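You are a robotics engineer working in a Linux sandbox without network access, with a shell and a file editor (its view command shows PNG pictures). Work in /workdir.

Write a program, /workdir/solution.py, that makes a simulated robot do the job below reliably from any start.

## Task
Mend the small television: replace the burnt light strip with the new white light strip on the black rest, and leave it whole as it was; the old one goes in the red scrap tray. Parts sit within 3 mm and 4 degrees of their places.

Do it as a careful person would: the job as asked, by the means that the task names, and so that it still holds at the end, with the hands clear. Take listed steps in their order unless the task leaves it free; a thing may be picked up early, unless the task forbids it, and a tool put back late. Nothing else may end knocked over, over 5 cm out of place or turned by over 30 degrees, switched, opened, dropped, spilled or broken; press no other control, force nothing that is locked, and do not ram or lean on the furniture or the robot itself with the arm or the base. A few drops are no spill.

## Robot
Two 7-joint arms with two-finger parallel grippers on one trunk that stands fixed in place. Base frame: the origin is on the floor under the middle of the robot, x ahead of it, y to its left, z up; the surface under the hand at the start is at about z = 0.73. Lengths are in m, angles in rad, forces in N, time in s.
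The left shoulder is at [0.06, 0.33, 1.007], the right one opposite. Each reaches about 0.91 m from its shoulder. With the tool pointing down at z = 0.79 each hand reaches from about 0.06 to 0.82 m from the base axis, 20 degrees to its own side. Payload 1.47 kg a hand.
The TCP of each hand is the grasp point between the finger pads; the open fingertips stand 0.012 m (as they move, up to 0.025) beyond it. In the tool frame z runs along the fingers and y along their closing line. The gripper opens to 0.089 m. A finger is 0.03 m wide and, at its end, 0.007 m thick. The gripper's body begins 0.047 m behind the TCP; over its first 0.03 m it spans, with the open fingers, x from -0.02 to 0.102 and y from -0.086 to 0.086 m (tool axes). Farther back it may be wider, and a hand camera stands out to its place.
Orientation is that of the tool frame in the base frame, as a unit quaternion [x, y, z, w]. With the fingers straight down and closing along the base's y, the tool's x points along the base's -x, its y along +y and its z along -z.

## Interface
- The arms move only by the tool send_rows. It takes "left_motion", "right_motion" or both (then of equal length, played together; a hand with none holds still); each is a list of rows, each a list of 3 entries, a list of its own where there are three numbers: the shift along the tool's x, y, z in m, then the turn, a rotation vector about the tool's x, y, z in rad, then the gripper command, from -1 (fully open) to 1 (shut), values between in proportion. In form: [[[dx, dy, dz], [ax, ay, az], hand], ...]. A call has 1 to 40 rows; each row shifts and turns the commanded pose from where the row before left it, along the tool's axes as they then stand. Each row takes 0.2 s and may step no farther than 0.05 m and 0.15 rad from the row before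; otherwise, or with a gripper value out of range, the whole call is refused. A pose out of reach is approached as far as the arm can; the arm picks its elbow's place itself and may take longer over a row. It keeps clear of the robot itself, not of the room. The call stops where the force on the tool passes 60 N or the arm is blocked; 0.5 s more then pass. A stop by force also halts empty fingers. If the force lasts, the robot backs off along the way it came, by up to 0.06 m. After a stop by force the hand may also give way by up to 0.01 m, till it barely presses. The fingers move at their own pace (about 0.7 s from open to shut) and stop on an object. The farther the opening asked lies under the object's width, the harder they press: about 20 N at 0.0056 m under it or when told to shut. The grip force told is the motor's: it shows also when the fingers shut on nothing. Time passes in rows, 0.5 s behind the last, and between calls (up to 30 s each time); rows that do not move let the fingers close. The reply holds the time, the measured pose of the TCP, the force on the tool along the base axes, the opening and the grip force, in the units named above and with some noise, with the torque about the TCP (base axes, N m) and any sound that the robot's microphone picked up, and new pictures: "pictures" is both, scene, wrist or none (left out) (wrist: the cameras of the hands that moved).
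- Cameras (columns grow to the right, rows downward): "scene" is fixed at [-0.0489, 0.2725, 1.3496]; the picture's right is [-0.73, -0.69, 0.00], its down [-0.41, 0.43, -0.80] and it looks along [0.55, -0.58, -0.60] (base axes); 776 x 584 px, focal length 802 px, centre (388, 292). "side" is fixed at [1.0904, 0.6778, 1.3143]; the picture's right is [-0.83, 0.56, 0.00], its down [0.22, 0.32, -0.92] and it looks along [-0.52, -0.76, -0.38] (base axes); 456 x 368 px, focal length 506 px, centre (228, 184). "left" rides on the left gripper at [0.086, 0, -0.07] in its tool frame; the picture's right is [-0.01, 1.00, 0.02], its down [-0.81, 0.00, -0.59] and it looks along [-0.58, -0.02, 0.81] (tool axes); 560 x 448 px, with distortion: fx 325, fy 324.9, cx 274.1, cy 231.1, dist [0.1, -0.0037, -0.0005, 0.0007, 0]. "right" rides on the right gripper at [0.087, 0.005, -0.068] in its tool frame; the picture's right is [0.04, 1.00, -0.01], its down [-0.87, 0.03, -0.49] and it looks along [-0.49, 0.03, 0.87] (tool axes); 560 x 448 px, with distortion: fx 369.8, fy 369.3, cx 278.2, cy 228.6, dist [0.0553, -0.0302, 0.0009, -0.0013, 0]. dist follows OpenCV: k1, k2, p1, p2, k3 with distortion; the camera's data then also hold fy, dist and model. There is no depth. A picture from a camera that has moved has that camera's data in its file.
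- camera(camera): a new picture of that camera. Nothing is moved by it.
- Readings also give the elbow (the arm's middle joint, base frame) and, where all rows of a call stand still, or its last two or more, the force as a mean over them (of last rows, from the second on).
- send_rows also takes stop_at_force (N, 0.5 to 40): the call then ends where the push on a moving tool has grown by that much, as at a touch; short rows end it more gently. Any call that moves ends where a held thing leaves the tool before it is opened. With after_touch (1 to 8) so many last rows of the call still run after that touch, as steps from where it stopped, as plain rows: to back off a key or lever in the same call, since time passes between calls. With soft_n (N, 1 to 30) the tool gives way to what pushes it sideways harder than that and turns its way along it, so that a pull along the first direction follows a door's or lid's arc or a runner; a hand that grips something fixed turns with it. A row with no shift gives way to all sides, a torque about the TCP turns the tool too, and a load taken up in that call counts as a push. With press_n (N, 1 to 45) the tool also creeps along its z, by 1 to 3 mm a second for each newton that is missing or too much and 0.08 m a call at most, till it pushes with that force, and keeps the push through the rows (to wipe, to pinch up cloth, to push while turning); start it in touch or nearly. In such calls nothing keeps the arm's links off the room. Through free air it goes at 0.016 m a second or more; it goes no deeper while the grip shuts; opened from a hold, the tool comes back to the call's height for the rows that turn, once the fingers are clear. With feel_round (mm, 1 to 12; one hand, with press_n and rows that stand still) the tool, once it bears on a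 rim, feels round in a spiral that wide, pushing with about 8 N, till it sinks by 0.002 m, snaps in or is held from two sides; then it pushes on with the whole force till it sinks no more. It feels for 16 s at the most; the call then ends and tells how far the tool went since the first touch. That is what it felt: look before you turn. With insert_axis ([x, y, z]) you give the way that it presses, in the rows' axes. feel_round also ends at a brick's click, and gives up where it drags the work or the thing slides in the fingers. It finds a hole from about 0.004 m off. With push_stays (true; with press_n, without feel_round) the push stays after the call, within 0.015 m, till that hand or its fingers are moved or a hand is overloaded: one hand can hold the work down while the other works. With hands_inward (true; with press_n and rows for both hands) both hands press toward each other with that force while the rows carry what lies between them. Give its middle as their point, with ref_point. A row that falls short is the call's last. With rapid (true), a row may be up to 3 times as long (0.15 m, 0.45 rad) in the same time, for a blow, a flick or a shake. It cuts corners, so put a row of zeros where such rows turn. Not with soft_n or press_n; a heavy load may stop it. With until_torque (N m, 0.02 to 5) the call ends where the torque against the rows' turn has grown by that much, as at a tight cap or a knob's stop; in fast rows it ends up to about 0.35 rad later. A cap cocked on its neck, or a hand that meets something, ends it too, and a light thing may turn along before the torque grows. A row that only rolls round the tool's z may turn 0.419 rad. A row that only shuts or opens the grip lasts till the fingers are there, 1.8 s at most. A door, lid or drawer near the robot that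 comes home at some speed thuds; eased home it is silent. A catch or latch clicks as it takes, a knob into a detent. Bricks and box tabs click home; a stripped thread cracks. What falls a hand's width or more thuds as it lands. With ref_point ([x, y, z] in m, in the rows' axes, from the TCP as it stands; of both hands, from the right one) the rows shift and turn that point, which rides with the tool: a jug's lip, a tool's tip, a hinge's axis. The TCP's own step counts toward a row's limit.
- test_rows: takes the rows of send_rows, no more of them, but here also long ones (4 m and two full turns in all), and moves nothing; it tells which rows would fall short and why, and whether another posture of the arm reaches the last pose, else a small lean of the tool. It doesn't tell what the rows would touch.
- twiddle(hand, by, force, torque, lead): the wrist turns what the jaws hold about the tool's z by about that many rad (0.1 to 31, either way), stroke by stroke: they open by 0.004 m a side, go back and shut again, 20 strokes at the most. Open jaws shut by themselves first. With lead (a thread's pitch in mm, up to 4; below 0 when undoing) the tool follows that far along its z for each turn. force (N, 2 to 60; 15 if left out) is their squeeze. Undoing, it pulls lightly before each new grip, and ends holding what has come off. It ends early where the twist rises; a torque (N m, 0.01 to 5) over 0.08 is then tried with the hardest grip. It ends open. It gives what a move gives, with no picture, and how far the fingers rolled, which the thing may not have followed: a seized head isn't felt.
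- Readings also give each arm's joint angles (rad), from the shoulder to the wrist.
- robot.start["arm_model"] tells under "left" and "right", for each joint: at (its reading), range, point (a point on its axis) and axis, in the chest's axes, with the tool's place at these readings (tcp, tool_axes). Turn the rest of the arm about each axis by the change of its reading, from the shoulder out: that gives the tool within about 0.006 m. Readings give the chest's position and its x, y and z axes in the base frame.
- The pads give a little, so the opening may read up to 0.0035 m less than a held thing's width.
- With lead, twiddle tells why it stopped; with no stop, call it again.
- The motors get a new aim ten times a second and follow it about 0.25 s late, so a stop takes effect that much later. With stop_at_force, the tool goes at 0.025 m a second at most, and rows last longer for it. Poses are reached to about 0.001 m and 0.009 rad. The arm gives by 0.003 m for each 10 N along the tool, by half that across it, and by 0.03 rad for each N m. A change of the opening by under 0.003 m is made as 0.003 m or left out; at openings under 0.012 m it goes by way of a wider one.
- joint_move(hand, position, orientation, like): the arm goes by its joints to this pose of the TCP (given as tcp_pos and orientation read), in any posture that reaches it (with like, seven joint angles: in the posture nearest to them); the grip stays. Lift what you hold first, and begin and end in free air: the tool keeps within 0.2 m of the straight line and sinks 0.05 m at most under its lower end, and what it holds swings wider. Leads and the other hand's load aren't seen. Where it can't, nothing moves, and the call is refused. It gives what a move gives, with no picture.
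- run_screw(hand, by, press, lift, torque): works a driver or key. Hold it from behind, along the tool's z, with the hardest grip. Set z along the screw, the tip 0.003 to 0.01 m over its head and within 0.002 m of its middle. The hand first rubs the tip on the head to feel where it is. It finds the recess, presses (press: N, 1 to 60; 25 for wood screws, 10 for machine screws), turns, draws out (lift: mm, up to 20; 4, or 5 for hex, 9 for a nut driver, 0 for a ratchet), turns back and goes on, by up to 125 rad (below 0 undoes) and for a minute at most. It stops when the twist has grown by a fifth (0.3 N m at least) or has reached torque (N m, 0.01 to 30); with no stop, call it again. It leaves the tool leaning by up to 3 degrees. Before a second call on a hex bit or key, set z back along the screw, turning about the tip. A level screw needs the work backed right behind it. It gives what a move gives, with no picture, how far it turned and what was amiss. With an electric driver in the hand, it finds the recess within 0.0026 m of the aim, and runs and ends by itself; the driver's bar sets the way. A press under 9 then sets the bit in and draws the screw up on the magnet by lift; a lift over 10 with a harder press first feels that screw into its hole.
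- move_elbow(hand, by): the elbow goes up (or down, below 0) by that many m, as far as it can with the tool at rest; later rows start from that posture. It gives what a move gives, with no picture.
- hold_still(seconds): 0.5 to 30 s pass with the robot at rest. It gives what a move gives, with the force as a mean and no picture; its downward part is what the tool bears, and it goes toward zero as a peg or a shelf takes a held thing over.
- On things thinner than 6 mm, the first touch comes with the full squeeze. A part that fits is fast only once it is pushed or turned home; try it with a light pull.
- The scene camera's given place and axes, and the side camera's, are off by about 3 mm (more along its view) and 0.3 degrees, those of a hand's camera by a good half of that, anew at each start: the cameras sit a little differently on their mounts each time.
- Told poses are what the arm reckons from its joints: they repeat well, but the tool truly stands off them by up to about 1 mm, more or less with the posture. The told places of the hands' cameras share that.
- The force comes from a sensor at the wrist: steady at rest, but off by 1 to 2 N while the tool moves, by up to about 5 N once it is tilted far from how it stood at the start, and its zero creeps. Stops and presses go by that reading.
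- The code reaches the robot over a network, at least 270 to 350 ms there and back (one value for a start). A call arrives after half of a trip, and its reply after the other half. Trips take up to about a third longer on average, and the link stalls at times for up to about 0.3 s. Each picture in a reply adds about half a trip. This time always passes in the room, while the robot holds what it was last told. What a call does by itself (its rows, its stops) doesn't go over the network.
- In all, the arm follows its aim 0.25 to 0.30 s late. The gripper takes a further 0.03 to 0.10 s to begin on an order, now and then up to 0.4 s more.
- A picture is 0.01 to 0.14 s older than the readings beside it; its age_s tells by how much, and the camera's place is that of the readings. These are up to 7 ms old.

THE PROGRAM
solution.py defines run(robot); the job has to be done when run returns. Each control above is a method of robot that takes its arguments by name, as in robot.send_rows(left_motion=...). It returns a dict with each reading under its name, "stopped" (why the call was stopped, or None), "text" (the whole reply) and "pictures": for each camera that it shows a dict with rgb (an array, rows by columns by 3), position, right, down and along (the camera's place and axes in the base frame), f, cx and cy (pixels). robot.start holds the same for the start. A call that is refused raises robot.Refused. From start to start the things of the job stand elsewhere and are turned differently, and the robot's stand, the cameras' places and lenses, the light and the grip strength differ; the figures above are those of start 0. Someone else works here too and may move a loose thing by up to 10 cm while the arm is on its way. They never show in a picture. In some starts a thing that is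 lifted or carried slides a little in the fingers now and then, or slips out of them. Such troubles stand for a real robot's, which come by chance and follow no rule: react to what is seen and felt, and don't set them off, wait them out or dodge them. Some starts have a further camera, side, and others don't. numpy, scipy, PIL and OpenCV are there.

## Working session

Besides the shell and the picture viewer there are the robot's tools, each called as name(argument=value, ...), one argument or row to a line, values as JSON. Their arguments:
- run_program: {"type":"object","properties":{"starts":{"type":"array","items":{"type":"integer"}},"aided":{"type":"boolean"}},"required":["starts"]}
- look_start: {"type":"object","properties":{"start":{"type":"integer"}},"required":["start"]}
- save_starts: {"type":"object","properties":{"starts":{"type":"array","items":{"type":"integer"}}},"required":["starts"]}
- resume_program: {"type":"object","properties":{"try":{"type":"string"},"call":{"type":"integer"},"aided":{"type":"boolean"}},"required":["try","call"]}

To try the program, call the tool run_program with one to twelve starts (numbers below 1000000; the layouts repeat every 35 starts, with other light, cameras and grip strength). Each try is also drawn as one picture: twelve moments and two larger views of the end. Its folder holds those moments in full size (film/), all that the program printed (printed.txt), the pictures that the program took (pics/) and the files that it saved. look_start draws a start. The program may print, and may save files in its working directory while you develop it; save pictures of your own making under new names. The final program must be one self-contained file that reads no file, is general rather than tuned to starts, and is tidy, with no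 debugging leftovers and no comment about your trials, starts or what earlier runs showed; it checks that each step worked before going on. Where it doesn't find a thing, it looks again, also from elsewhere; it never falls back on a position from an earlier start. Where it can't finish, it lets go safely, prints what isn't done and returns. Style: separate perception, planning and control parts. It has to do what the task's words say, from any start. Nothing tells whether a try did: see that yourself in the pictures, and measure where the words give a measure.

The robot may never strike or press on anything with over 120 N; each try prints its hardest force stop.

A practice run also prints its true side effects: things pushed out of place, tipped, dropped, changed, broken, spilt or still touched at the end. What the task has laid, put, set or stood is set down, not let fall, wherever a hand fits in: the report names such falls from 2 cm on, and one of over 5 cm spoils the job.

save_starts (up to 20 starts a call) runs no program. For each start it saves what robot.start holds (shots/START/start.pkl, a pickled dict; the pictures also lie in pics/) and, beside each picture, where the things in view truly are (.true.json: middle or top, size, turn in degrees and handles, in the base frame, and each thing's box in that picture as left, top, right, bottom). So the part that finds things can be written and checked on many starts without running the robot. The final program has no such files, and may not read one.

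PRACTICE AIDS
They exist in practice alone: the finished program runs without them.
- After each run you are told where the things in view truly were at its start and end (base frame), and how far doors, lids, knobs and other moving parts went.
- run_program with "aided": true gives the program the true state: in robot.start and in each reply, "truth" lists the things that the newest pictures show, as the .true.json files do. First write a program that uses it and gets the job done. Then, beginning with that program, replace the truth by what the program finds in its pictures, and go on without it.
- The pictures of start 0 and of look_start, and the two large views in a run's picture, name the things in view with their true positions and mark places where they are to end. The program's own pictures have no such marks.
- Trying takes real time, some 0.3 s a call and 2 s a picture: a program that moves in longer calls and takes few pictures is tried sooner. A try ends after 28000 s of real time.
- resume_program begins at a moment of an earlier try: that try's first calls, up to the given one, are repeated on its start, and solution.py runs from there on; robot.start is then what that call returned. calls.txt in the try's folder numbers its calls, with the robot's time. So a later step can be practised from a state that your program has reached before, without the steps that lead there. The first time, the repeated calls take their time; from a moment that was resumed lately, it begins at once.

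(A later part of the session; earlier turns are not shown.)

View /workdir/runs/041_start38/film.png

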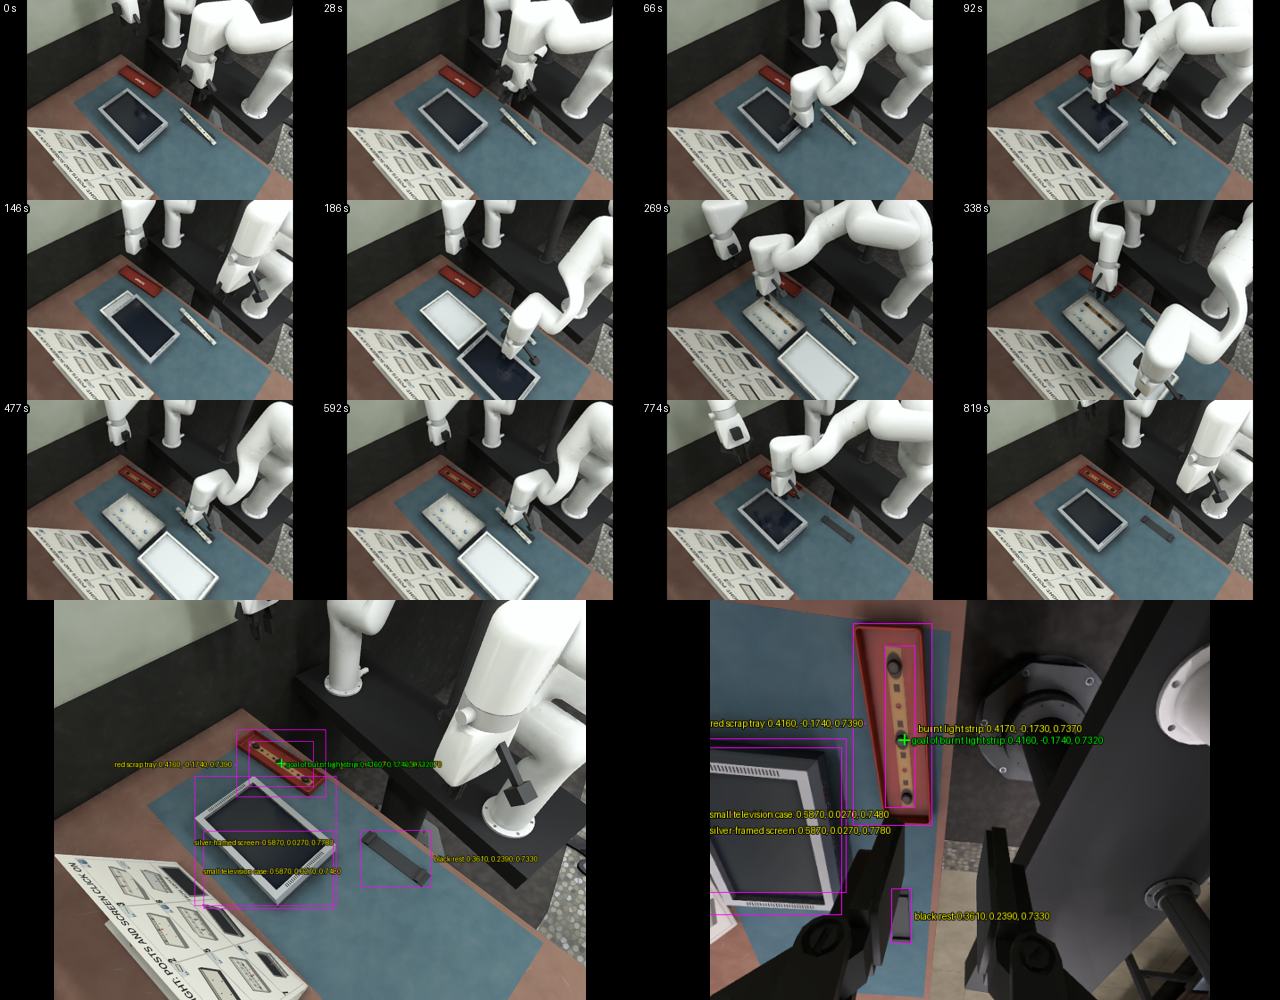

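```bash
cd /workdir && echo "### 43"; awk '/DROP post/{f=1} f' runs/041_start43/log.txt | head -30 | cut -c1-180; echo "### 39";  grep -B22 "TROUBLE.*doesn't show where" runs/041_start39/log.txt | cut -c1-180; echo "### 29"; grep -B24 "TROUBLE.*still holds" runs/041_start29/log.txt | cut -c1-180;  awk '/== step 9/{f=1} f' runs/041_start29/log.txt | grep -v "send_ .[12] " | head -50 | cut -c1-180
```

```text
### 43
DROP post 3 5
  85 send_ l3 t190 p[0.5384, 0.1391, 0.7908] F[0.0, 0.3, 0.0] w0.0133 q3=-0.03 q7=2.24 
  86 send_ l3 t191 p[0.5505, 0.16, 0.7903] F[0.14, 0.45, 0.11] w0.0273 q3=-0.04 q7=2.19 
  87 send_ l3 t192 p[0.5497, 0.1603, 0.8505] F[-0.1, 0.4, -0.2] w0.0273 q3=-0.05 q7=2.19 
  88 send_ l11 t196 p[0.5038, 0.0842, 0.856] F[-1.3, 0.6, 0.0] w0.0273 q3=-0.01 q7=2.16 
  89 look left
     saw post [0.5428 0.1476 0.7473] [17.2 -0.  -0. ] size 0.9309 n25 0.58 moved [2.4 2.9 0. ] ERR [-0.2 -1.4 -4.2] -1.8
  90 send_ l3 t199 p[0.5197, 0.1003, 0.8306] F[-0.6, 0.5, 0.0] w0.0273 q3=0.02 q7=1.76 
  91 look left
     MISSED post [0.5395 0.1433 0.7473] [17.3 -0.   0. ] size 0.9309 n25 0.64 moved [-0.  0. -0.] ERR [-3.5 -5.7 -4.2] -1.7
  92 send_ l5 t203 p[0.5806, 0.168, 0.9337] F[0.0, 0.5, 0.0] w0.0273 q3=0.01 q7=1.48 
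  93 look left
     saw post [0.5407 0.1432 0.7473] [17.2 -0.  -0. ] size 0.9309 n38 1.00 moved [-0.   0.1  0. ] ERR [-2.3 -5.8 -4.2] -1.8
  94 send_ l4 t206 p[0.5405, 0.0898, 0.8518] F[0.1, 0.3, 0.4] w0.0273 q3=0.06 q7=1.66 
  95 look left
     MISSED post [0.5419 0.1456 0.7473] [17.2  0.  -0. ] size 0.9309 n22 0.50 moved [1.8 2.3 0. ] ERR [-1.1 -3.4 -4.2] -1.8
  96 send_ l5 t210 p[0.4085, 0.0118, 0.9174] F[-0.7, 0.3, 0.2] w0.0273 q3=0.18 q7=1.92 
  97 look left
  98 send_ r1 t213 p[0.5983, -0.136, 0.877] F[-1.4, 1.2, -0.6] w0.0000 q3=0.04 q7=-0.65 
  99 joint r t215 p[0.5466, -0.2144, 0.8946] F[-0.8, 0.4, -0.3] w0.0000 q3=0.00 q7=-2.07 
  100 look right
  101 send_ l8 t220 p[0.3192, 0.2282, 0.8432] F[-1.6, 0.5, 0.0] w0.0273 q3=0.21 q7=2.27 
  102 look left
  103 send_ r6 t224 p[0.7276, -0.1896, 0.8952] F[-0.5, 0.3, -0.7] w0.0000 q3=0.04 q7=-1.90 
  104 look right
  105 send_ l6 t227 p[0.4769, 0.3309, 0.8434] F[-1.1, 0.2, 0.1] w0.0273 q3=-0.08 q7=2.15 
  106 look left
TROUBLE pull the first post -> the post is nowhere to be seen
Couldn't pull the first post: the post is nowhere to be seen.
  107 send_ l2 t229 p[0.476, 0.3298, 0.8842] F[-1.4, 0.4, -0.3] w0.0273 q3=-0.08 q7=1.97 
### 39
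  311 send_ l1 t632 p[0.4249, 0.3651, 0.8304] F[0.4, 0.1, -0.2] w0.0353 q3=-0.28 q7=1.69 
  312 joint r t636 p[0.4283, 0.0028, 1.3244] F[0.3, 0.5, 0.1] w0.0277 q3=0.16 q7=-0.04 
  313 look right
     saw diffuser [0.5508 0.0806 0.7746] [11.   0.3 -0.2] size 0.9401 n203 1.00 moved [-1.2 -0.8  2.9] ERR [-0.1 -0.4  4.6] 0.0
  314 look left
     saw screen [0.4953 0.38   0.7518] [11.1 -1.2 -0.3] size 0.9401 n138 1.00 moved [-0.3  0.9  0.1] ERR [-1.   3.9  1.2] 0.1
  315 send_ l2 t638 p[0.4242, 0.3664, 0.7894] F[0.8, 0.2, 0.3] w0.0353 q3=-0.28 q7=1.64 
  316 send_ l17 t642 p[0.4244, 0.3654, 0.7674] F[0.1, -0.3, 0.9] w0.0353 q3=-0.27 q7=1.61 ['touch']
  317 send_ l1 t643 p[0.4243, 0.3653, 0.7685] F[0.1, -0.1, -0.1] w0.0353 q3=-0.27 q7=1.61 
  318 send_ l2 t645 p[0.4242, 0.3653, 0.7684] F[0.13, -0.04, 0.22] w0.0129 q3=-0.27 q7=1.61 
  319 send_ l18 t650 p[0.4793, 0.0663, 0.8452] F[0.4, -0.2, -0.8] w0.0129 q3=0.07 q7=2.33 
  320 look right
     MISSED screen [0.5503 0.0766 0.8319] [10.7  0.3 -0.2] size 0.9401 n108 1.00 moved [-0.3 -3.7  4.5] ERR [-0.7 -0.5  3.3] -0.3
     MISSED screen [0.5743 0.065  0.7535] [10.9  0.6  0.5] size 0.9401 n86 0.67 moved [ 0.1 -0.1 -0.5] ERR [ 23.4 -11.8 -75.1] -0.1
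  321 send_ l17 t655 p[0.4235, 0.3657, 0.81] F[0.1, 0.2, -0.9] w0.0129 q3=-0.24 q7=1.68 
  322 send_ l1 t656 p[0.424, 0.3659, 0.8099] F[0.4, 0.3, -0.8] w0.0129 q3=-0.25 q7=1.67 
  323 send_ l32 t663 p[0.4244, 0.3651, 0.7684] F[-0.2, 0.4, 2.0] w0.0129 q3=-0.23 q7=1.62 ['touch']
     short screen -0.3
  324 send_ l2 t664 p[0.4244, 0.3652, 0.7684] F[0.28, 0.24, 0.27] w0.0353 q3=-0.23 q7=1.62 
  325 send_ l3 t666 p[0.4237, 0.3653, 0.8284] F[0.4, 0.0, -0.3] w0.0353 q3=-0.24 q7=1.69 
  326 look left
     saw screen [0.4949 0.3798 0.7519] [11.4 -1.2 -0.3] size 0.9401 n135 1.00 moved [-0.2  0.2  2.6] ERR [-0.4  2.7  1.3] 0.4
TROUBLE put back the screen -> the screen doesn't show where it should be
### 29
  20 send_ l7 t51 p[0.5583, 0.1507, 0.7586] F[-0.37, 1.4, -0.5] w0.0000 q3=0.12 q7=-0.87 
          r p[0.5511, 0.0994, 0.8048] F[0.96, -2.34, -2.7] w0.0132
  21 send_ l8 t53 p[0.5578, 0.1591, 0.7592] F[0.03, -0.17, -0.03] w0.0000 q3=0.11 q7=-0.88 
          r p[0.5506, 0.0996, 0.8026] F[-0.31, -0.01, -5.28] w0.0132
  22 send_ l7 t55 p[0.5498, 0.2507, 0.8401] F[-0.1, -0.2, 0.0] w0.0000 q3=0.00 q7=-0.78 
  23 send_ r27 t57 p[0.5505, 0.1, 0.8] F[-0.9, 0.5, -0.8] w0.0132 q3=-0.02 q7=2.20 ['touch']
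     short screen 29.3
  24 send_ r2 t59 p[0.551, 0.0995, 0.8001] F[-0.3, 0.12, 0.21] w0.0348 q3=-0.02 q7=2.20 
  25 send_ r3 t60 p[0.5512, 0.0994, 0.8598] F[-0.3, -0.1, -0.7] w0.0348 q3=-0.03 q7=2.20 
  26 send_ r1 t67 p[0.551, 0.0994, 0.8681] F[-0.1, -0.1, 0.0] w0.0348 q3=-0.03 q7=2.20 
  27 joint r t70 p[0.2769, -0.124, 1.0632] F[-0.3, 0.0, -0.2] w0.0348 q3=0.03 q7=1.56 
  28 send_ l2 t71 p[0.5501, 0.2504, 0.8397] F[-0.06, -0.01, -0.02] w0.0348 q3=0.00 q7=-0.78 
  29 send_ l15 t75 p[0.5598, 0.0046, 0.859] F[0.5, 0.4, -0.1] w0.0348 q3=0.12 q7=-0.86 
  30 look left
     saw screen [0.6307 0.0097 0.7826] [ 4.6 -0.6  0. ] size 0.9562 n97 0.78 moved [-0.8 -0.2  1.1] ERR [-0.4 -0.3  0.7] 0.6
  31 send_ l2 t77 p[0.5572, 0.0032, 0.8185] F[-0.1, 0.0, -0.1] w0.0348 q3=0.12 q7=-0.86 
  32 send_ l16 t81 p[0.5575, 0.0033, 0.7988] F[-0.4, 0.2, 0.5] w0.0348 q3=0.12 q7=-0.85 ['touch']
  33 send_ l1 t82 p[0.5572, 0.0034, 0.8] F[-0.1, 0.1, 0.1] w0.0348 q3=0.12 q7=-0.85 
  34 send_ l2 t83 p[0.5572, 0.0036, 0.8] F[0.26, 0.2, 0.06] w0.0132 q3=0.12 q7=-0.86 
  35 send_ l5 t85 p[0.5567, 0.0035, 0.8009] F[-0.44, 0.3, -3.39] w0.0132 q3=0.12 q7=-0.86 
  36 send_ l5 t87 p[0.5564, 0.004, 0.8041] F[0.05, 0.16, -6.24] w0.0132 q3=0.12 q7=-0.85 
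  37 send_ l5 t89 p[0.5562, 0.003, 0.8071] F[0.01, 0.45, -6.35] w0.0132 q3=0.12 q7=-0.85 
  38 send_ l5 t91 p[0.5552, 0.0032, 0.8096] F[-0.08, 0.21, -6.52] w0.0132 q3=0.12 q7=-0.85 
  39 send_ l9 t93 p[0.5574, 0.0034, 0.8006] F[-1.58, -0.7, -1.09] w0.0132 q3=0.12 q7=-0.85 
TROUBLE take off the screen -> its catch still holds
== step 9 press on the first post: call 238 t463 cpu 45
  239 send_ r3 t465 p[0.6243, 0.0876, 0.8236] F[-0.5, -0.1, 0.4] w0.0281 q3=-0.08 q7=-1.03 
  240 look right
     saw case [0.6292 0.0114 0.76  ] [ 4.5 -0.   0. ] size 0.9562 n74 1.00 moved [ 0.1 -0.7 -0.8] ERR [ 0.2 -0.6 -0.2] 0.5
     saw post [0.6241 0.0879 0.7351] [ 4.5 -0.  -0. ] size 0.9562 n38 1.00 moved [ 0.5 -0.  -0. ] ERR [ 0.1 -0.1 -0.1] -0.5
  242 send_ r13 t470 p[0.6238, 0.0883, 0.7618] F[-0.4, 0.0, 0.3] w0.0281 q3=-0.07 q7=-1.04 
  244 send_ r6 t474 p[0.5891, 0.0516, 0.7765] F[-0.5, -0.5, 0.0] w0.0132 q3=-0.10 q7=-1.07 
  246 send_ r11 t477 p[0.5905, 0.0519, 0.77] F[-0.4, -0.2, 1.0] w0.0132 q3=-0.10 q7=-1.07 ['touch']
     short post 5.9
  249 send_ r11 t481 p[0.592, 0.0521, 0.7705] F[-0.6, 0.2, 0.3] w0.0132 q3=-0.09 q7=-1.08 ['touch']
     short post 6.4
  252 send_ r11 t486 p[0.5879, 0.0518, 0.77] F[-0.2, 0.1, 0.4] w0.0132 q3=-0.09 q7=-1.07 ['touch']
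     short post 5.9
  255 send_ r11 t490 p[0.5898, 0.0538, 0.7702] F[-0.1, 0.2, 0.9] w0.0132 q3=-0.09 q7=-1.07 ['touch']
     short post 6.1
  258 send_ r11 t494 p[0.5903, 0.0492, 0.7707] F[-0.3, -0.2, 0.7] w0.0132 q3=-0.09 q7=-1.07 ['touch']
     short post 6.6
  261 send_ r11 t499 p[0.5914, 0.0538, 0.7708] F[-0.6, 0.4, 0.8] w0.0132 q3=-0.08 q7=-1.07 ['touch']
     short post 6.7
  264 send_ r11 t503 p[0.5881, 0.0494, 0.7709] F[0.0, 0.6, 0.3] w0.0132 q3=-0.08 q7=-1.07 ['touch']
     short post 6.8
  267 send_ r11 t507 p[0.5922, 0.0502, 0.7705] F[-0.1, 0.1, 0.3] w0.0132 q3=-0.08 q7=-1.07 ['touch']
     short post 6.4
  270 send_ r11 t512 p[0.588, 0.0532, 0.77] F[-0.1, 0.2, 0.5] w0.0132 q3=-0.08 q7=-1.06 ['touch']
     short post 5.9
  272 send_ r21 t518 p[0.5873, 0.0528, 0.7792] F[-0.41, -0.03, 0.0] w0.0132 q3=-0.05 q7=-1.04 
  273 send_ r6 t520 p[0.6246, 0.088, 0.7776] F[-0.3, -0.1, -0.4] w0.0132 q3=-0.07 q7=-1.04 
  275 send_ r15 t525 p[0.6241, 0.0879, 0.762] F[-0.1, -0.1, 1.1] w0.0132 q3=-0.06 q7=-1.04 ['touch']
     short post -0.2
  277 send_ r3 t528 p[0.6236, 0.0883, 0.8216] F[-0.3, 0.0, -0.7] w0.0276 q3=-0.06 q7=-1.03 
  278 look right
     saw post [0.6242 0.0873 0.7352] [ 4.6  0.  -0. ] size 0.9562 n38 1.00 moved [ 0.3 -0.7  0. ] ERR [ 0.2 -0.7 -0. ] -0.4
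TROUBLE press on the first post -> the post doesn't go into its seat
Couldn't press on the first post: the post doesn't go into its seat.
  279 send_ l9 t531 p[0.3598, 0.3221, 1.0643] F[-0.1, 0.0, 0.1] w0.0281 q3=0.07 q7=1.52 
  281 joint r t535 p[0.3588, -0.3385, 1.0633] F[-0.4, -0.1, 0.3] w0.0276 q3=0.01 q7=-1.58 
== step 9 press on the first post: call 281 t535 cpu 45
  282 joint l t538 p[0.6245, 0.0873, 0.8681] F[-0.2, 0.2, 0.8] w0.0281 q3=0.01 q7=2.06 
  284 look left
     saw case [0.6291 0.0105 0.76  ] [ 4.8 -0.   0. ] size 0.9562 n83 1.00 moved [-0.  -0.9 -0. ] ERR [ 0.1 -1.5 -0.2] 0.8
     saw post [0.624  0.0865 0.7352] [ 4.6  0.  -0. ] size 0.9562 n38 1.00 moved [-0.3 -0.8  0. ] ERR [-0.  -1.5 -0. ] -0.4
  286 send_ l13 t544 p[0.6244, 0.0864, 0.7633] F[-0.3, 0.2, 0.2] w0.0281 q3=0.00 q7=2.06 
  288 send_ l6 t547 p[0.5891, 0.0504, 0.7789] F[0.3, 0.1, 0.3] w0.0132 q3=0.01 q7=2.14 
  290 send_ l11 t550 p[0.5901, 0.0503, 0.7718] F[0.1, -0.4, 0.7] w0.0132 q3=0.00 q7=2.14 ['touch']
     short post 6.4
  293 send_ l11 t554 p[0.5918, 0.0503, 0.7714] F[0.0, -0.2, 1.0] w0.0132 q3=0.00 q7=2.14 ['touch']
     short post 6.0
  296 send_ l11 t559 p[0.5879, 0.0494, 0.7712] F[-0.3, 0.1, 1.2] w0.0132 q3=0.00 q7=2.14 ['touch']
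     short post 5.8
  297 send_ l21 t564 p[0.5876, 0.0497, 0.7707] F[1.27, -0.61, 3.71] w0.0132 q3=-0.02 q7=2.13 
```

```bash
cd /workdir && wc -l src/*.py && cat src/10_geometry.py src/20_view.py
```

```text
   141 src/10_geometry.py
   235 src/20_view.py
   247 src/30_parts.py
   236 src/35_finding.py
   462 src/40_planning.py
   119 src/50_control.py
   381 src/60_skills.py
   266 src/70_job.py
  2087 total
import contextlib
import functools
import itertools
from dataclasses import dataclass

import cv2
import numpy as np
from scipy import fft
from scipy.spatial import ConvexHull
from scipy.spatial.distance import cdist
from scipy.spatial.transform import Rotation

# =============================================================================
# Geometry: poses are 4 x 4 matrices, lengths are in m
# =============================================================================

X, Y, Z = np.eye(3)
HANDS = ("left", "right")
SIDE = {"left": 1.0, "right": -1.0}
OTHER = {"left": "right", "right": "left"}
FULL_OPENING = 0.0889
FINGER_HALF_WIDTH = 0.015


def pose_of(rotation, position):
    pose = np.eye(4)
    pose[:3, :3], pose[:3, 3] = rotation, position
    return pose


def shift(x=0.0, y=0.0, z=0.0):
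    return pose_of(np.eye(3), (x, y, z))


def turn(axis, angle=1.0):
    return pose_of(cv2.Rodrigues(np.asarray(axis, float) * angle)[0], (0, 0, 0))


def turn_about(point, axis, angle):
    return shift(*point) @ turn(axis, angle) @ shift(*-point)


def inverse(pose):
    return pose_of(pose[:3, :3].T, -pose[:3, :3].T @ pose[:3, 3])


def apply(pose, points):
    return np.asarray(points) @ pose[:3, :3].T + pose[:3, 3]


def rotation_vector(rotation):
    return Rotation.from_matrix(rotation[:3, :3]).as_rotvec()


def yaw_of(pose):
    return np.arctan2(-pose[0, 1], pose[1, 1])


def tilt_of(pose):
    return np.arccos(np.clip(pose[2, 2], -1, 1))


def level(position, yaw):
    return shift(*position) @ turn(Z, yaw)


def unit(vectors):
    return vectors / np.maximum(np.linalg.norm(vectors, axis=-1, keepdims=True), 1e-12)


def difference(pose, other):
    """Distance and angle between two poses."""
    return (np.linalg.norm(pose[:3, 3] - other[:3, 3]),
            np.linalg.norm(rotation_vector(inverse(pose) @ other)))


def facing(pose, like):
    """Of the two alike-looking poses of a symmetric part, the one turned most like `like`."""
    return pose if pose[:3, 1] @ like[:3, 1] >= 0 else pose @ turn(Z, np.pi)


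def raised(pose, height):
    return shift(z=height) @ pose


def between(pose, other, share):
    turned = pose @ turn(rotation_vector(inverse(pose) @ other), share)
    return pose_of(turned[:3, :3], (1 - share) * pose[:3, 3] + share * other[:3, 3])


def steps_between(pose, other, count):
    return [between(pose, other, share) for share in np.linspace(0, 1, count + 1)]


def box_corners(xs, ys, zs):
    return np.array(list(itertools.product(xs, ys, zs)), float)


def box_surface(box, spacing):
    """Points all over the faces of an (xs, ys, zs) box."""
    points = box_corners(*(np.linspace(low, high, int((high - low) / spacing) + 2) for low, high in box))
    return points[np.isclose(points[:, :, None], np.array(box)).any((1, 2))]


def grown(box, margin):
    return np.array(box) + (-margin, margin)


def tip_length(opening):
    """How far the fingertips stand beyond the TCP; they swing on 55 mm links."""
    return np.sqrt(0.055 ** 2 - (opening / 2 - 0.009) ** 2) - 0.030


def hand_boxes(opening):
    """A hand's shape in the tool frame as (xs, ys, zs) boxes: six for the fingers, then camera and body."""
    pad, tip, half = opening / 2, tip_length(opening), FINGER_HALF_WIDTH
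    fingers = [((-half, half), sorted((side * pad, side * (pad + thickness))), zs) for side in (1, -1)
               for thickness, zs in ((0.007, (tip - 0.018, tip)), (0.015, (tip - 0.04, tip - 0.018)),
                                     (0.042, (-0.077, tip - 0.04)))]
    return fingers + [((0.055, 0.115), (-0.028, 0.028), (-0.11, -0.05)), ((0.04, 0.1), (-0.02, 0.02), (-0.17, -0.11)),
                      ((-0.06, 0.04), (-0.065, 0.065), (-0.18, -0.077)), ((-0.02, 0.02), (-0.05, 0.05), (-0.077, -0.047))]


@functools.lru_cache
def hand_points(opening, spacing):
    return np.vstack([box_surface(box, spacing) for box in hand_boxes(opening)])


def finger_balls(opening):
    """Rows of x, y, z and radius that cover the fingers, in the tool frame."""
    return np.insert(np.vstack([box_surface(box, 0.015) for box in hand_boxes(opening)[:6]]), 3, 0.007, axis=1)


def downward(yaw, lean=0.0):
    """A tool that points down, leaning about its closing line; a positive lean lifts the camera's side."""
    return turn(Z, yaw) @ turn(Y, np.pi + lean)


class Trouble(Exception):
    """A step can't be done, or it didn't work."""


# =============================================================================
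# Perception
# =============================================================================

class View:
    """One picture with its camera; a hand's picture also knows the tool's pose and opening."""

    def __init__(self, picture, tool=None, opening=None, mount_error=np.eye(4)):
        self.rgb = np.asarray(picture["rgb"], np.float32)
        self.tool, self.opening = tool, opening
        axes = np.column_stack([picture[key] for key in ("right", "down", "along")])
        self.camera = pose_of(Rotation.from_matrix(axes).as_matrix(), picture["position"])
        self.focal = np.array([picture["f"], picture.get("fy", picture["f"])], float)
        self.centre = np.array([picture["cx"], picture["cy"]], float) - 0.5
        self.distortion = np.array(picture.get("dist", np.zeros(5)), float)
        self.open_area = np.zeros(self.rgb.shape[:2], np.uint8)
        self.open_area[4:-4, 4:-4] = 1
        self._channels = {}
        if tool is not None:
            self.camera = tool @ mount_error @ inverse(tool) @ self.camera
            for box in hand_boxes(opening)[:6]:
                self.hide(apply(tool, box_corners(*grown(box, 0.001))))

    @property
    def eye(self):
        return self.camera[:3, 3]

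    def project(self, points, camera=None):
        """Pixels of points; those well outside the field of view land far off the picture."""
        local = apply(inverse(self.camera if camera is None else camera), points)
        depth = np.maximum(local[..., 2], 1e-3)
        x, y = np.clip(local[..., 0] / depth, -5, 5), np.clip(local[..., 1] / depth, -5, 5)
        k1, k2, p1, p2, k3 = self.distortion
        r2 = np.minimum(x * x + y * y, 1.7)
        radial = 1 + r2 * (k1 + r2 * (k2 + r2 * k3))
        bent = np.stack([x * radial + 2 * p1 * x * y + p2 * (r2 + 2 * x * x),
                         y * radial + 2 * p2 * x * y + p1 * (r2 + 2 * y * y)], -1)
        return bent * self.focal + self.centre

    def on_plane(self, pixel, height):
        """The point at this height that a pixel shows."""
        bent = ((np.asarray(pixel, float) - self.centre) / self.focal).reshape(1, 1, 2)
        straight = cv2.undistortPoints(bent, np.eye(3), self.distortion).ravel()
        ray = self.camera[:3, :3] @ np.append(straight, 1.0)
        return self.eye + ray * (height - self.eye[2]) / ray[2]

    def hide(self, corners):
        """Leave out of all measurements what a convex body covers."""
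        hull = cv2.convexHull(np.rint(self.project(corners)).astype(np.int32))
        cv2.fillConvexPoly(self.open_area, hull, 0)

    def hide_balls(self, balls):
        depths = apply(inverse(self.camera), balls[:, :3])[:, 2]
        for pixel, radius, depth in zip(self.project(balls[:, :3]), balls[:, 3], depths):
            if depth > radius:
                cv2.circle(self.open_area, np.rint(pixel).astype(int).tolist(), int(self.focal[0] * radius / depth), 0, -1)

    def frames(self, points, camera=None, border=12):
        """Whether all the points lie inside the picture."""
        pixels = self.project(points, camera)
        return bool(np.all((pixels > border) & (pixels < np.array(self.open_area.shape[::-1]) - border)))

    def shows(self, pixels):
        rows, columns = self.open_area.shape
        return self.open_area[np.clip(np.rint(pixels[..., 1]), 0, rows - 1).astype(int),
                              np.clip(np.rint(pixels[..., 0]), 0, columns - 1).astype(int)] > 0

    def channel(self, weights):
        """A mix of the logarithms of red, green and blue, so that the exposure drops out of its steps."""
        if weights not in self._channels:
            self._channels[weights] = np.log(self.rgb + 20) @ np.float32(weights)
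        return self._channels[weights]


def sample(image, pixels):
    flat = pixels.reshape(len(pixels), -1, 2).astype(np.float32)
    values = cv2.remap(image, flat, None, cv2.INTER_LINEAR, borderMode=cv2.BORDER_REPLICATE)
    return values.reshape(pixels.shape[:-1] + image.shape[2:])


BRIGHTNESS, REDNESS, BLUENESS = (0.3, 0.4, 0.3), (1.0, -1.0, 0.0), (-1.0, 0.0, 1.0)
CRIMSON = (1.0, -2.0, 1.0)    # tells red from the brown of wood


@dataclass
class Edges:
    """Points on a part's edges, with the edge's direction and the side on which the channel is higher."""
    points: np.ndarray
    tangents: np.ndarray
    uphill: np.ndarray

    def __add__(self, other):
        return Edges(*(np.vstack(pair) for pair in zip(vars(self).values(), vars(other).values())))

    def __getitem__(self, chosen):
        return Edges(self.points[chosen], self.tangents[chosen], self.uphill[chosen])

    def moved(self, pose):
        return Edges(apply(pose, self.points), self.tangents @ pose[:3, :3].T, self.uphill @ pose[:3, :3].T)


NO_EDGES = Edges(*np.zeros((3, 0, 3)))


def circle(middle, radius, count=10):
    """A level circle round a dark spot."""
    angles = np.arange(count) * 2 * np.pi / count
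    outward = np.column_stack([np.cos(angles), np.sin(angles), np.zeros(count)])
    return Edges(middle + radius * outward, np.cross(Z, outward), outward)


def line(start, end, uphill, spacing):
    start, end = np.array(start, float), np.array(end, float)
    count = max(2, round(np.linalg.norm(end - start) / spacing))
    points = np.linspace(start, end, count + 2)[1:-1]
    return Edges(points, np.tile(unit(end - start), (count, 1)), np.tile(uphill, (count, 1)).astype(float))


@dataclass
class Matches:
    """Where one view shows a model's edge points, and which of them it could have shown."""
    view: View
    edges: Edges
    pixels: np.ndarray
    normals: np.ndarray
    expected: Edges


def match_edges(view, edges, pose, weights, reach, least_step=0.02):
    """Look across each edge, `reach` pixels to either side, for a step of the right sign."""
    placed = edges.moved(pose)
    pixels = view.project(placed.points)
    along = unit(view.project(placed.points + 1e-3 * placed.tangents) - pixels)
    normals = along[:, ::-1] * (1, -1)
    normals *= np.sign(np.sum(normals * (view.project(placed.points + 1e-3 * placed.uphill) - pixels), 1))[:, None]
    seen = view.shows(pixels) & view.shows(pixels + reach * normals) & view.shows(pixels - reach * normals)
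    edges, pixels, along, normals = edges[seen], pixels[seen], along[seen], normals[seen]
    if not seen.any():
        return Matches(view, edges, pixels, normals, edges)
    offsets = np.arange(-reach - 1.5, reach + 1.6, 0.5)
    grid = (pixels[:, None, None] + offsets[None, :, None, None] * normals[:, None, None]
            + np.arange(-2, 3)[None, None, :, None] * along[:, None, None])
    colours = sample(view.rgb, grid).mean(2)
    ahead, behind, offsets = colours[:, 4:], colours[:, :-4], offsets[2:-2]
    steps = np.log((ahead + 20) / (behind + 20)) @ weights
    is_peak = (steps[:, 1:-1] >= steps[:, :-2]) & (steps[:, 1:-1] >= steps[:, 2:])
    merit = np.sqrt(np.maximum(steps[:, 1:-1], 0)) * is_peak * np.exp(-0.5 * (offsets[1:-1] / reach) ** 2)
    index, best = np.arange(len(pixels)), merit.argmax(1) + 1
    # The step's middle is taken in plain intensities: logarithms would draw it to the dark side.
    mix = weights / (ahead[index, best] + behind[index, best] + 40)
    slopes = np.einsum("nkc,nc->nk", ahead - behind, mix) * (np.abs(offsets - offsets[best, None]) <= 1.5)
    slopes = np.maximum(slopes - 0.5 * slopes.max(1, keepdims=True), 1e-9)
    found = pixels + normals * (slopes @ offsets / slopes.sum(1))[:, None]
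    good = (merit.max(1) > 0) & (steps[index, best] > least_step)
    return Matches(view, edges[good], found[good], normals[good], edges)


def robust_solve(residuals, freedom, prior, tolerance):
    """Gauss-Newton on pixel residuals, with each unknown held near `prior` by its `freedom`."""
    values = np.zeros(len(freedom))
    start = residuals(values)
    jacobian = np.column_stack([(residuals(1e-5 * axis) - start) / 1e-5 for axis in np.eye(len(freedom))])
    stiffness = 1 / np.maximum(freedom, 1e-7) ** 2
    errors = start
    for width in tolerance * np.array([3, 2, 1.5, 1, 1, 1]):
        weighted = jacobian.T / (1 + (errors / width) ** 2) ** 2
        values = np.linalg.solve(weighted @ jacobian + np.diag(stiffness), stiffness * prior - weighted @ start)
        errors = start + jacobian @ values
    return values, errors


def nudge(values):
    """A small shift, turn and growth as one matrix."""
    return shift(*values[:3]) @ turn(values[3:6]) @ np.diag([1 + values[6]] * 3 + [1])


def pixel_errors(matches, pose):
    return np.concatenate([np.sum((m.view.project(apply(pose, m.edges.points)) - m.pixels) * m.normals, 1)
                           for m in matches])


def finger_outline():
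    """The outline of the open fingertips as the hand's own camera sees it, in the tool frame."""
    pad, tip, back, front = FULL_OPENING / 2, 0.0106, -0.0152, 0.0144
    edges = NO_EDGES
    for side in (1, -1):
        inner, outer = side * pad, side * (pad + 0.0071)
        edges += line((-0.011, inner, tip), (0.011, inner, tip), -side * Y, 0.0015)
        edges += line((back, inner, tip - 0.005), (back, inner, tip - 0.022), -side * Y, 0.0015)
        edges += line((front, inner + side * 0.002, tip), (front, outer - side * 0.0006, tip), Z, 0.0007)
        edges += line((0.015, outer, tip - 0.004), (0.015, outer, tip - 0.014), side * Y, 0.0015)
    return edges


def measure_mount_error(pictures, tools):
    """How a hand's camera sits off its told place, from where it sees its own open fingers."""
    views = [View(picture) for picture in pictures]
    for view, tool in zip(views, tools):
        view.camera = inverse(tool) @ view.camera
    best, best_share = np.eye(4), 0.0
    for depth in (0.0, -0.005, 0.005):
        pose = shift(-0.6 * depth, 0, 0.8 * depth)
        for reach in (14, 8, 4, 2):
            matches = [match_edges(view, finger_outline(), pose, BRIGHTNESS, reach, 0.1) for view in views]
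            step, errors = robust_solve(lambda values: pixel_errors(matches, pose @ shift(*values)),
                                        np.full(3, 0.01), np.zeros(3), reach / 3)
            pose = pose @ shift(*step)
        share = np.sum(np.abs(errors) < 0.7) / max(1, sum(len(m.expected.points) for m in matches))
        if share > best_share:
            best, best_share = inverse(pose), share
    return best, best_share


class TopView:
    """A level grid on which pictures are laid out as if seen from straight above."""

    def __init__(self, middle, radius, cell):
        self.cell = cell
        self.xs, self.ys = (middle[i] + np.arange(-radius, radius, cell) for i in (0, 1))

    def pixels(self, view, plane):
        """Pixels of the grid's points; `plane` is the pose of the grid."""
        xs, ys = np.meshgrid(self.xs, self.ys, indexing="ij")
        return view.project(apply(plane, np.stack([xs, ys, np.zeros_like(xs)], -1)))

    def inset(self, area):
        """How far inside an area each cell lies."""
        return cv2.distanceTransform(np.uint8(area), cv2.DIST_L2, 3) * self.cell

    def cells(self, points):
        index = np.rint((np.asarray(points)[..., :2] - (self.xs[0], self.ys[0])) / self.cell).astype(int)
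        index = np.clip(index, 0, (len(self.xs) - 1, len(self.ys) - 1))
        return index[..., 0], index[..., 1]
```

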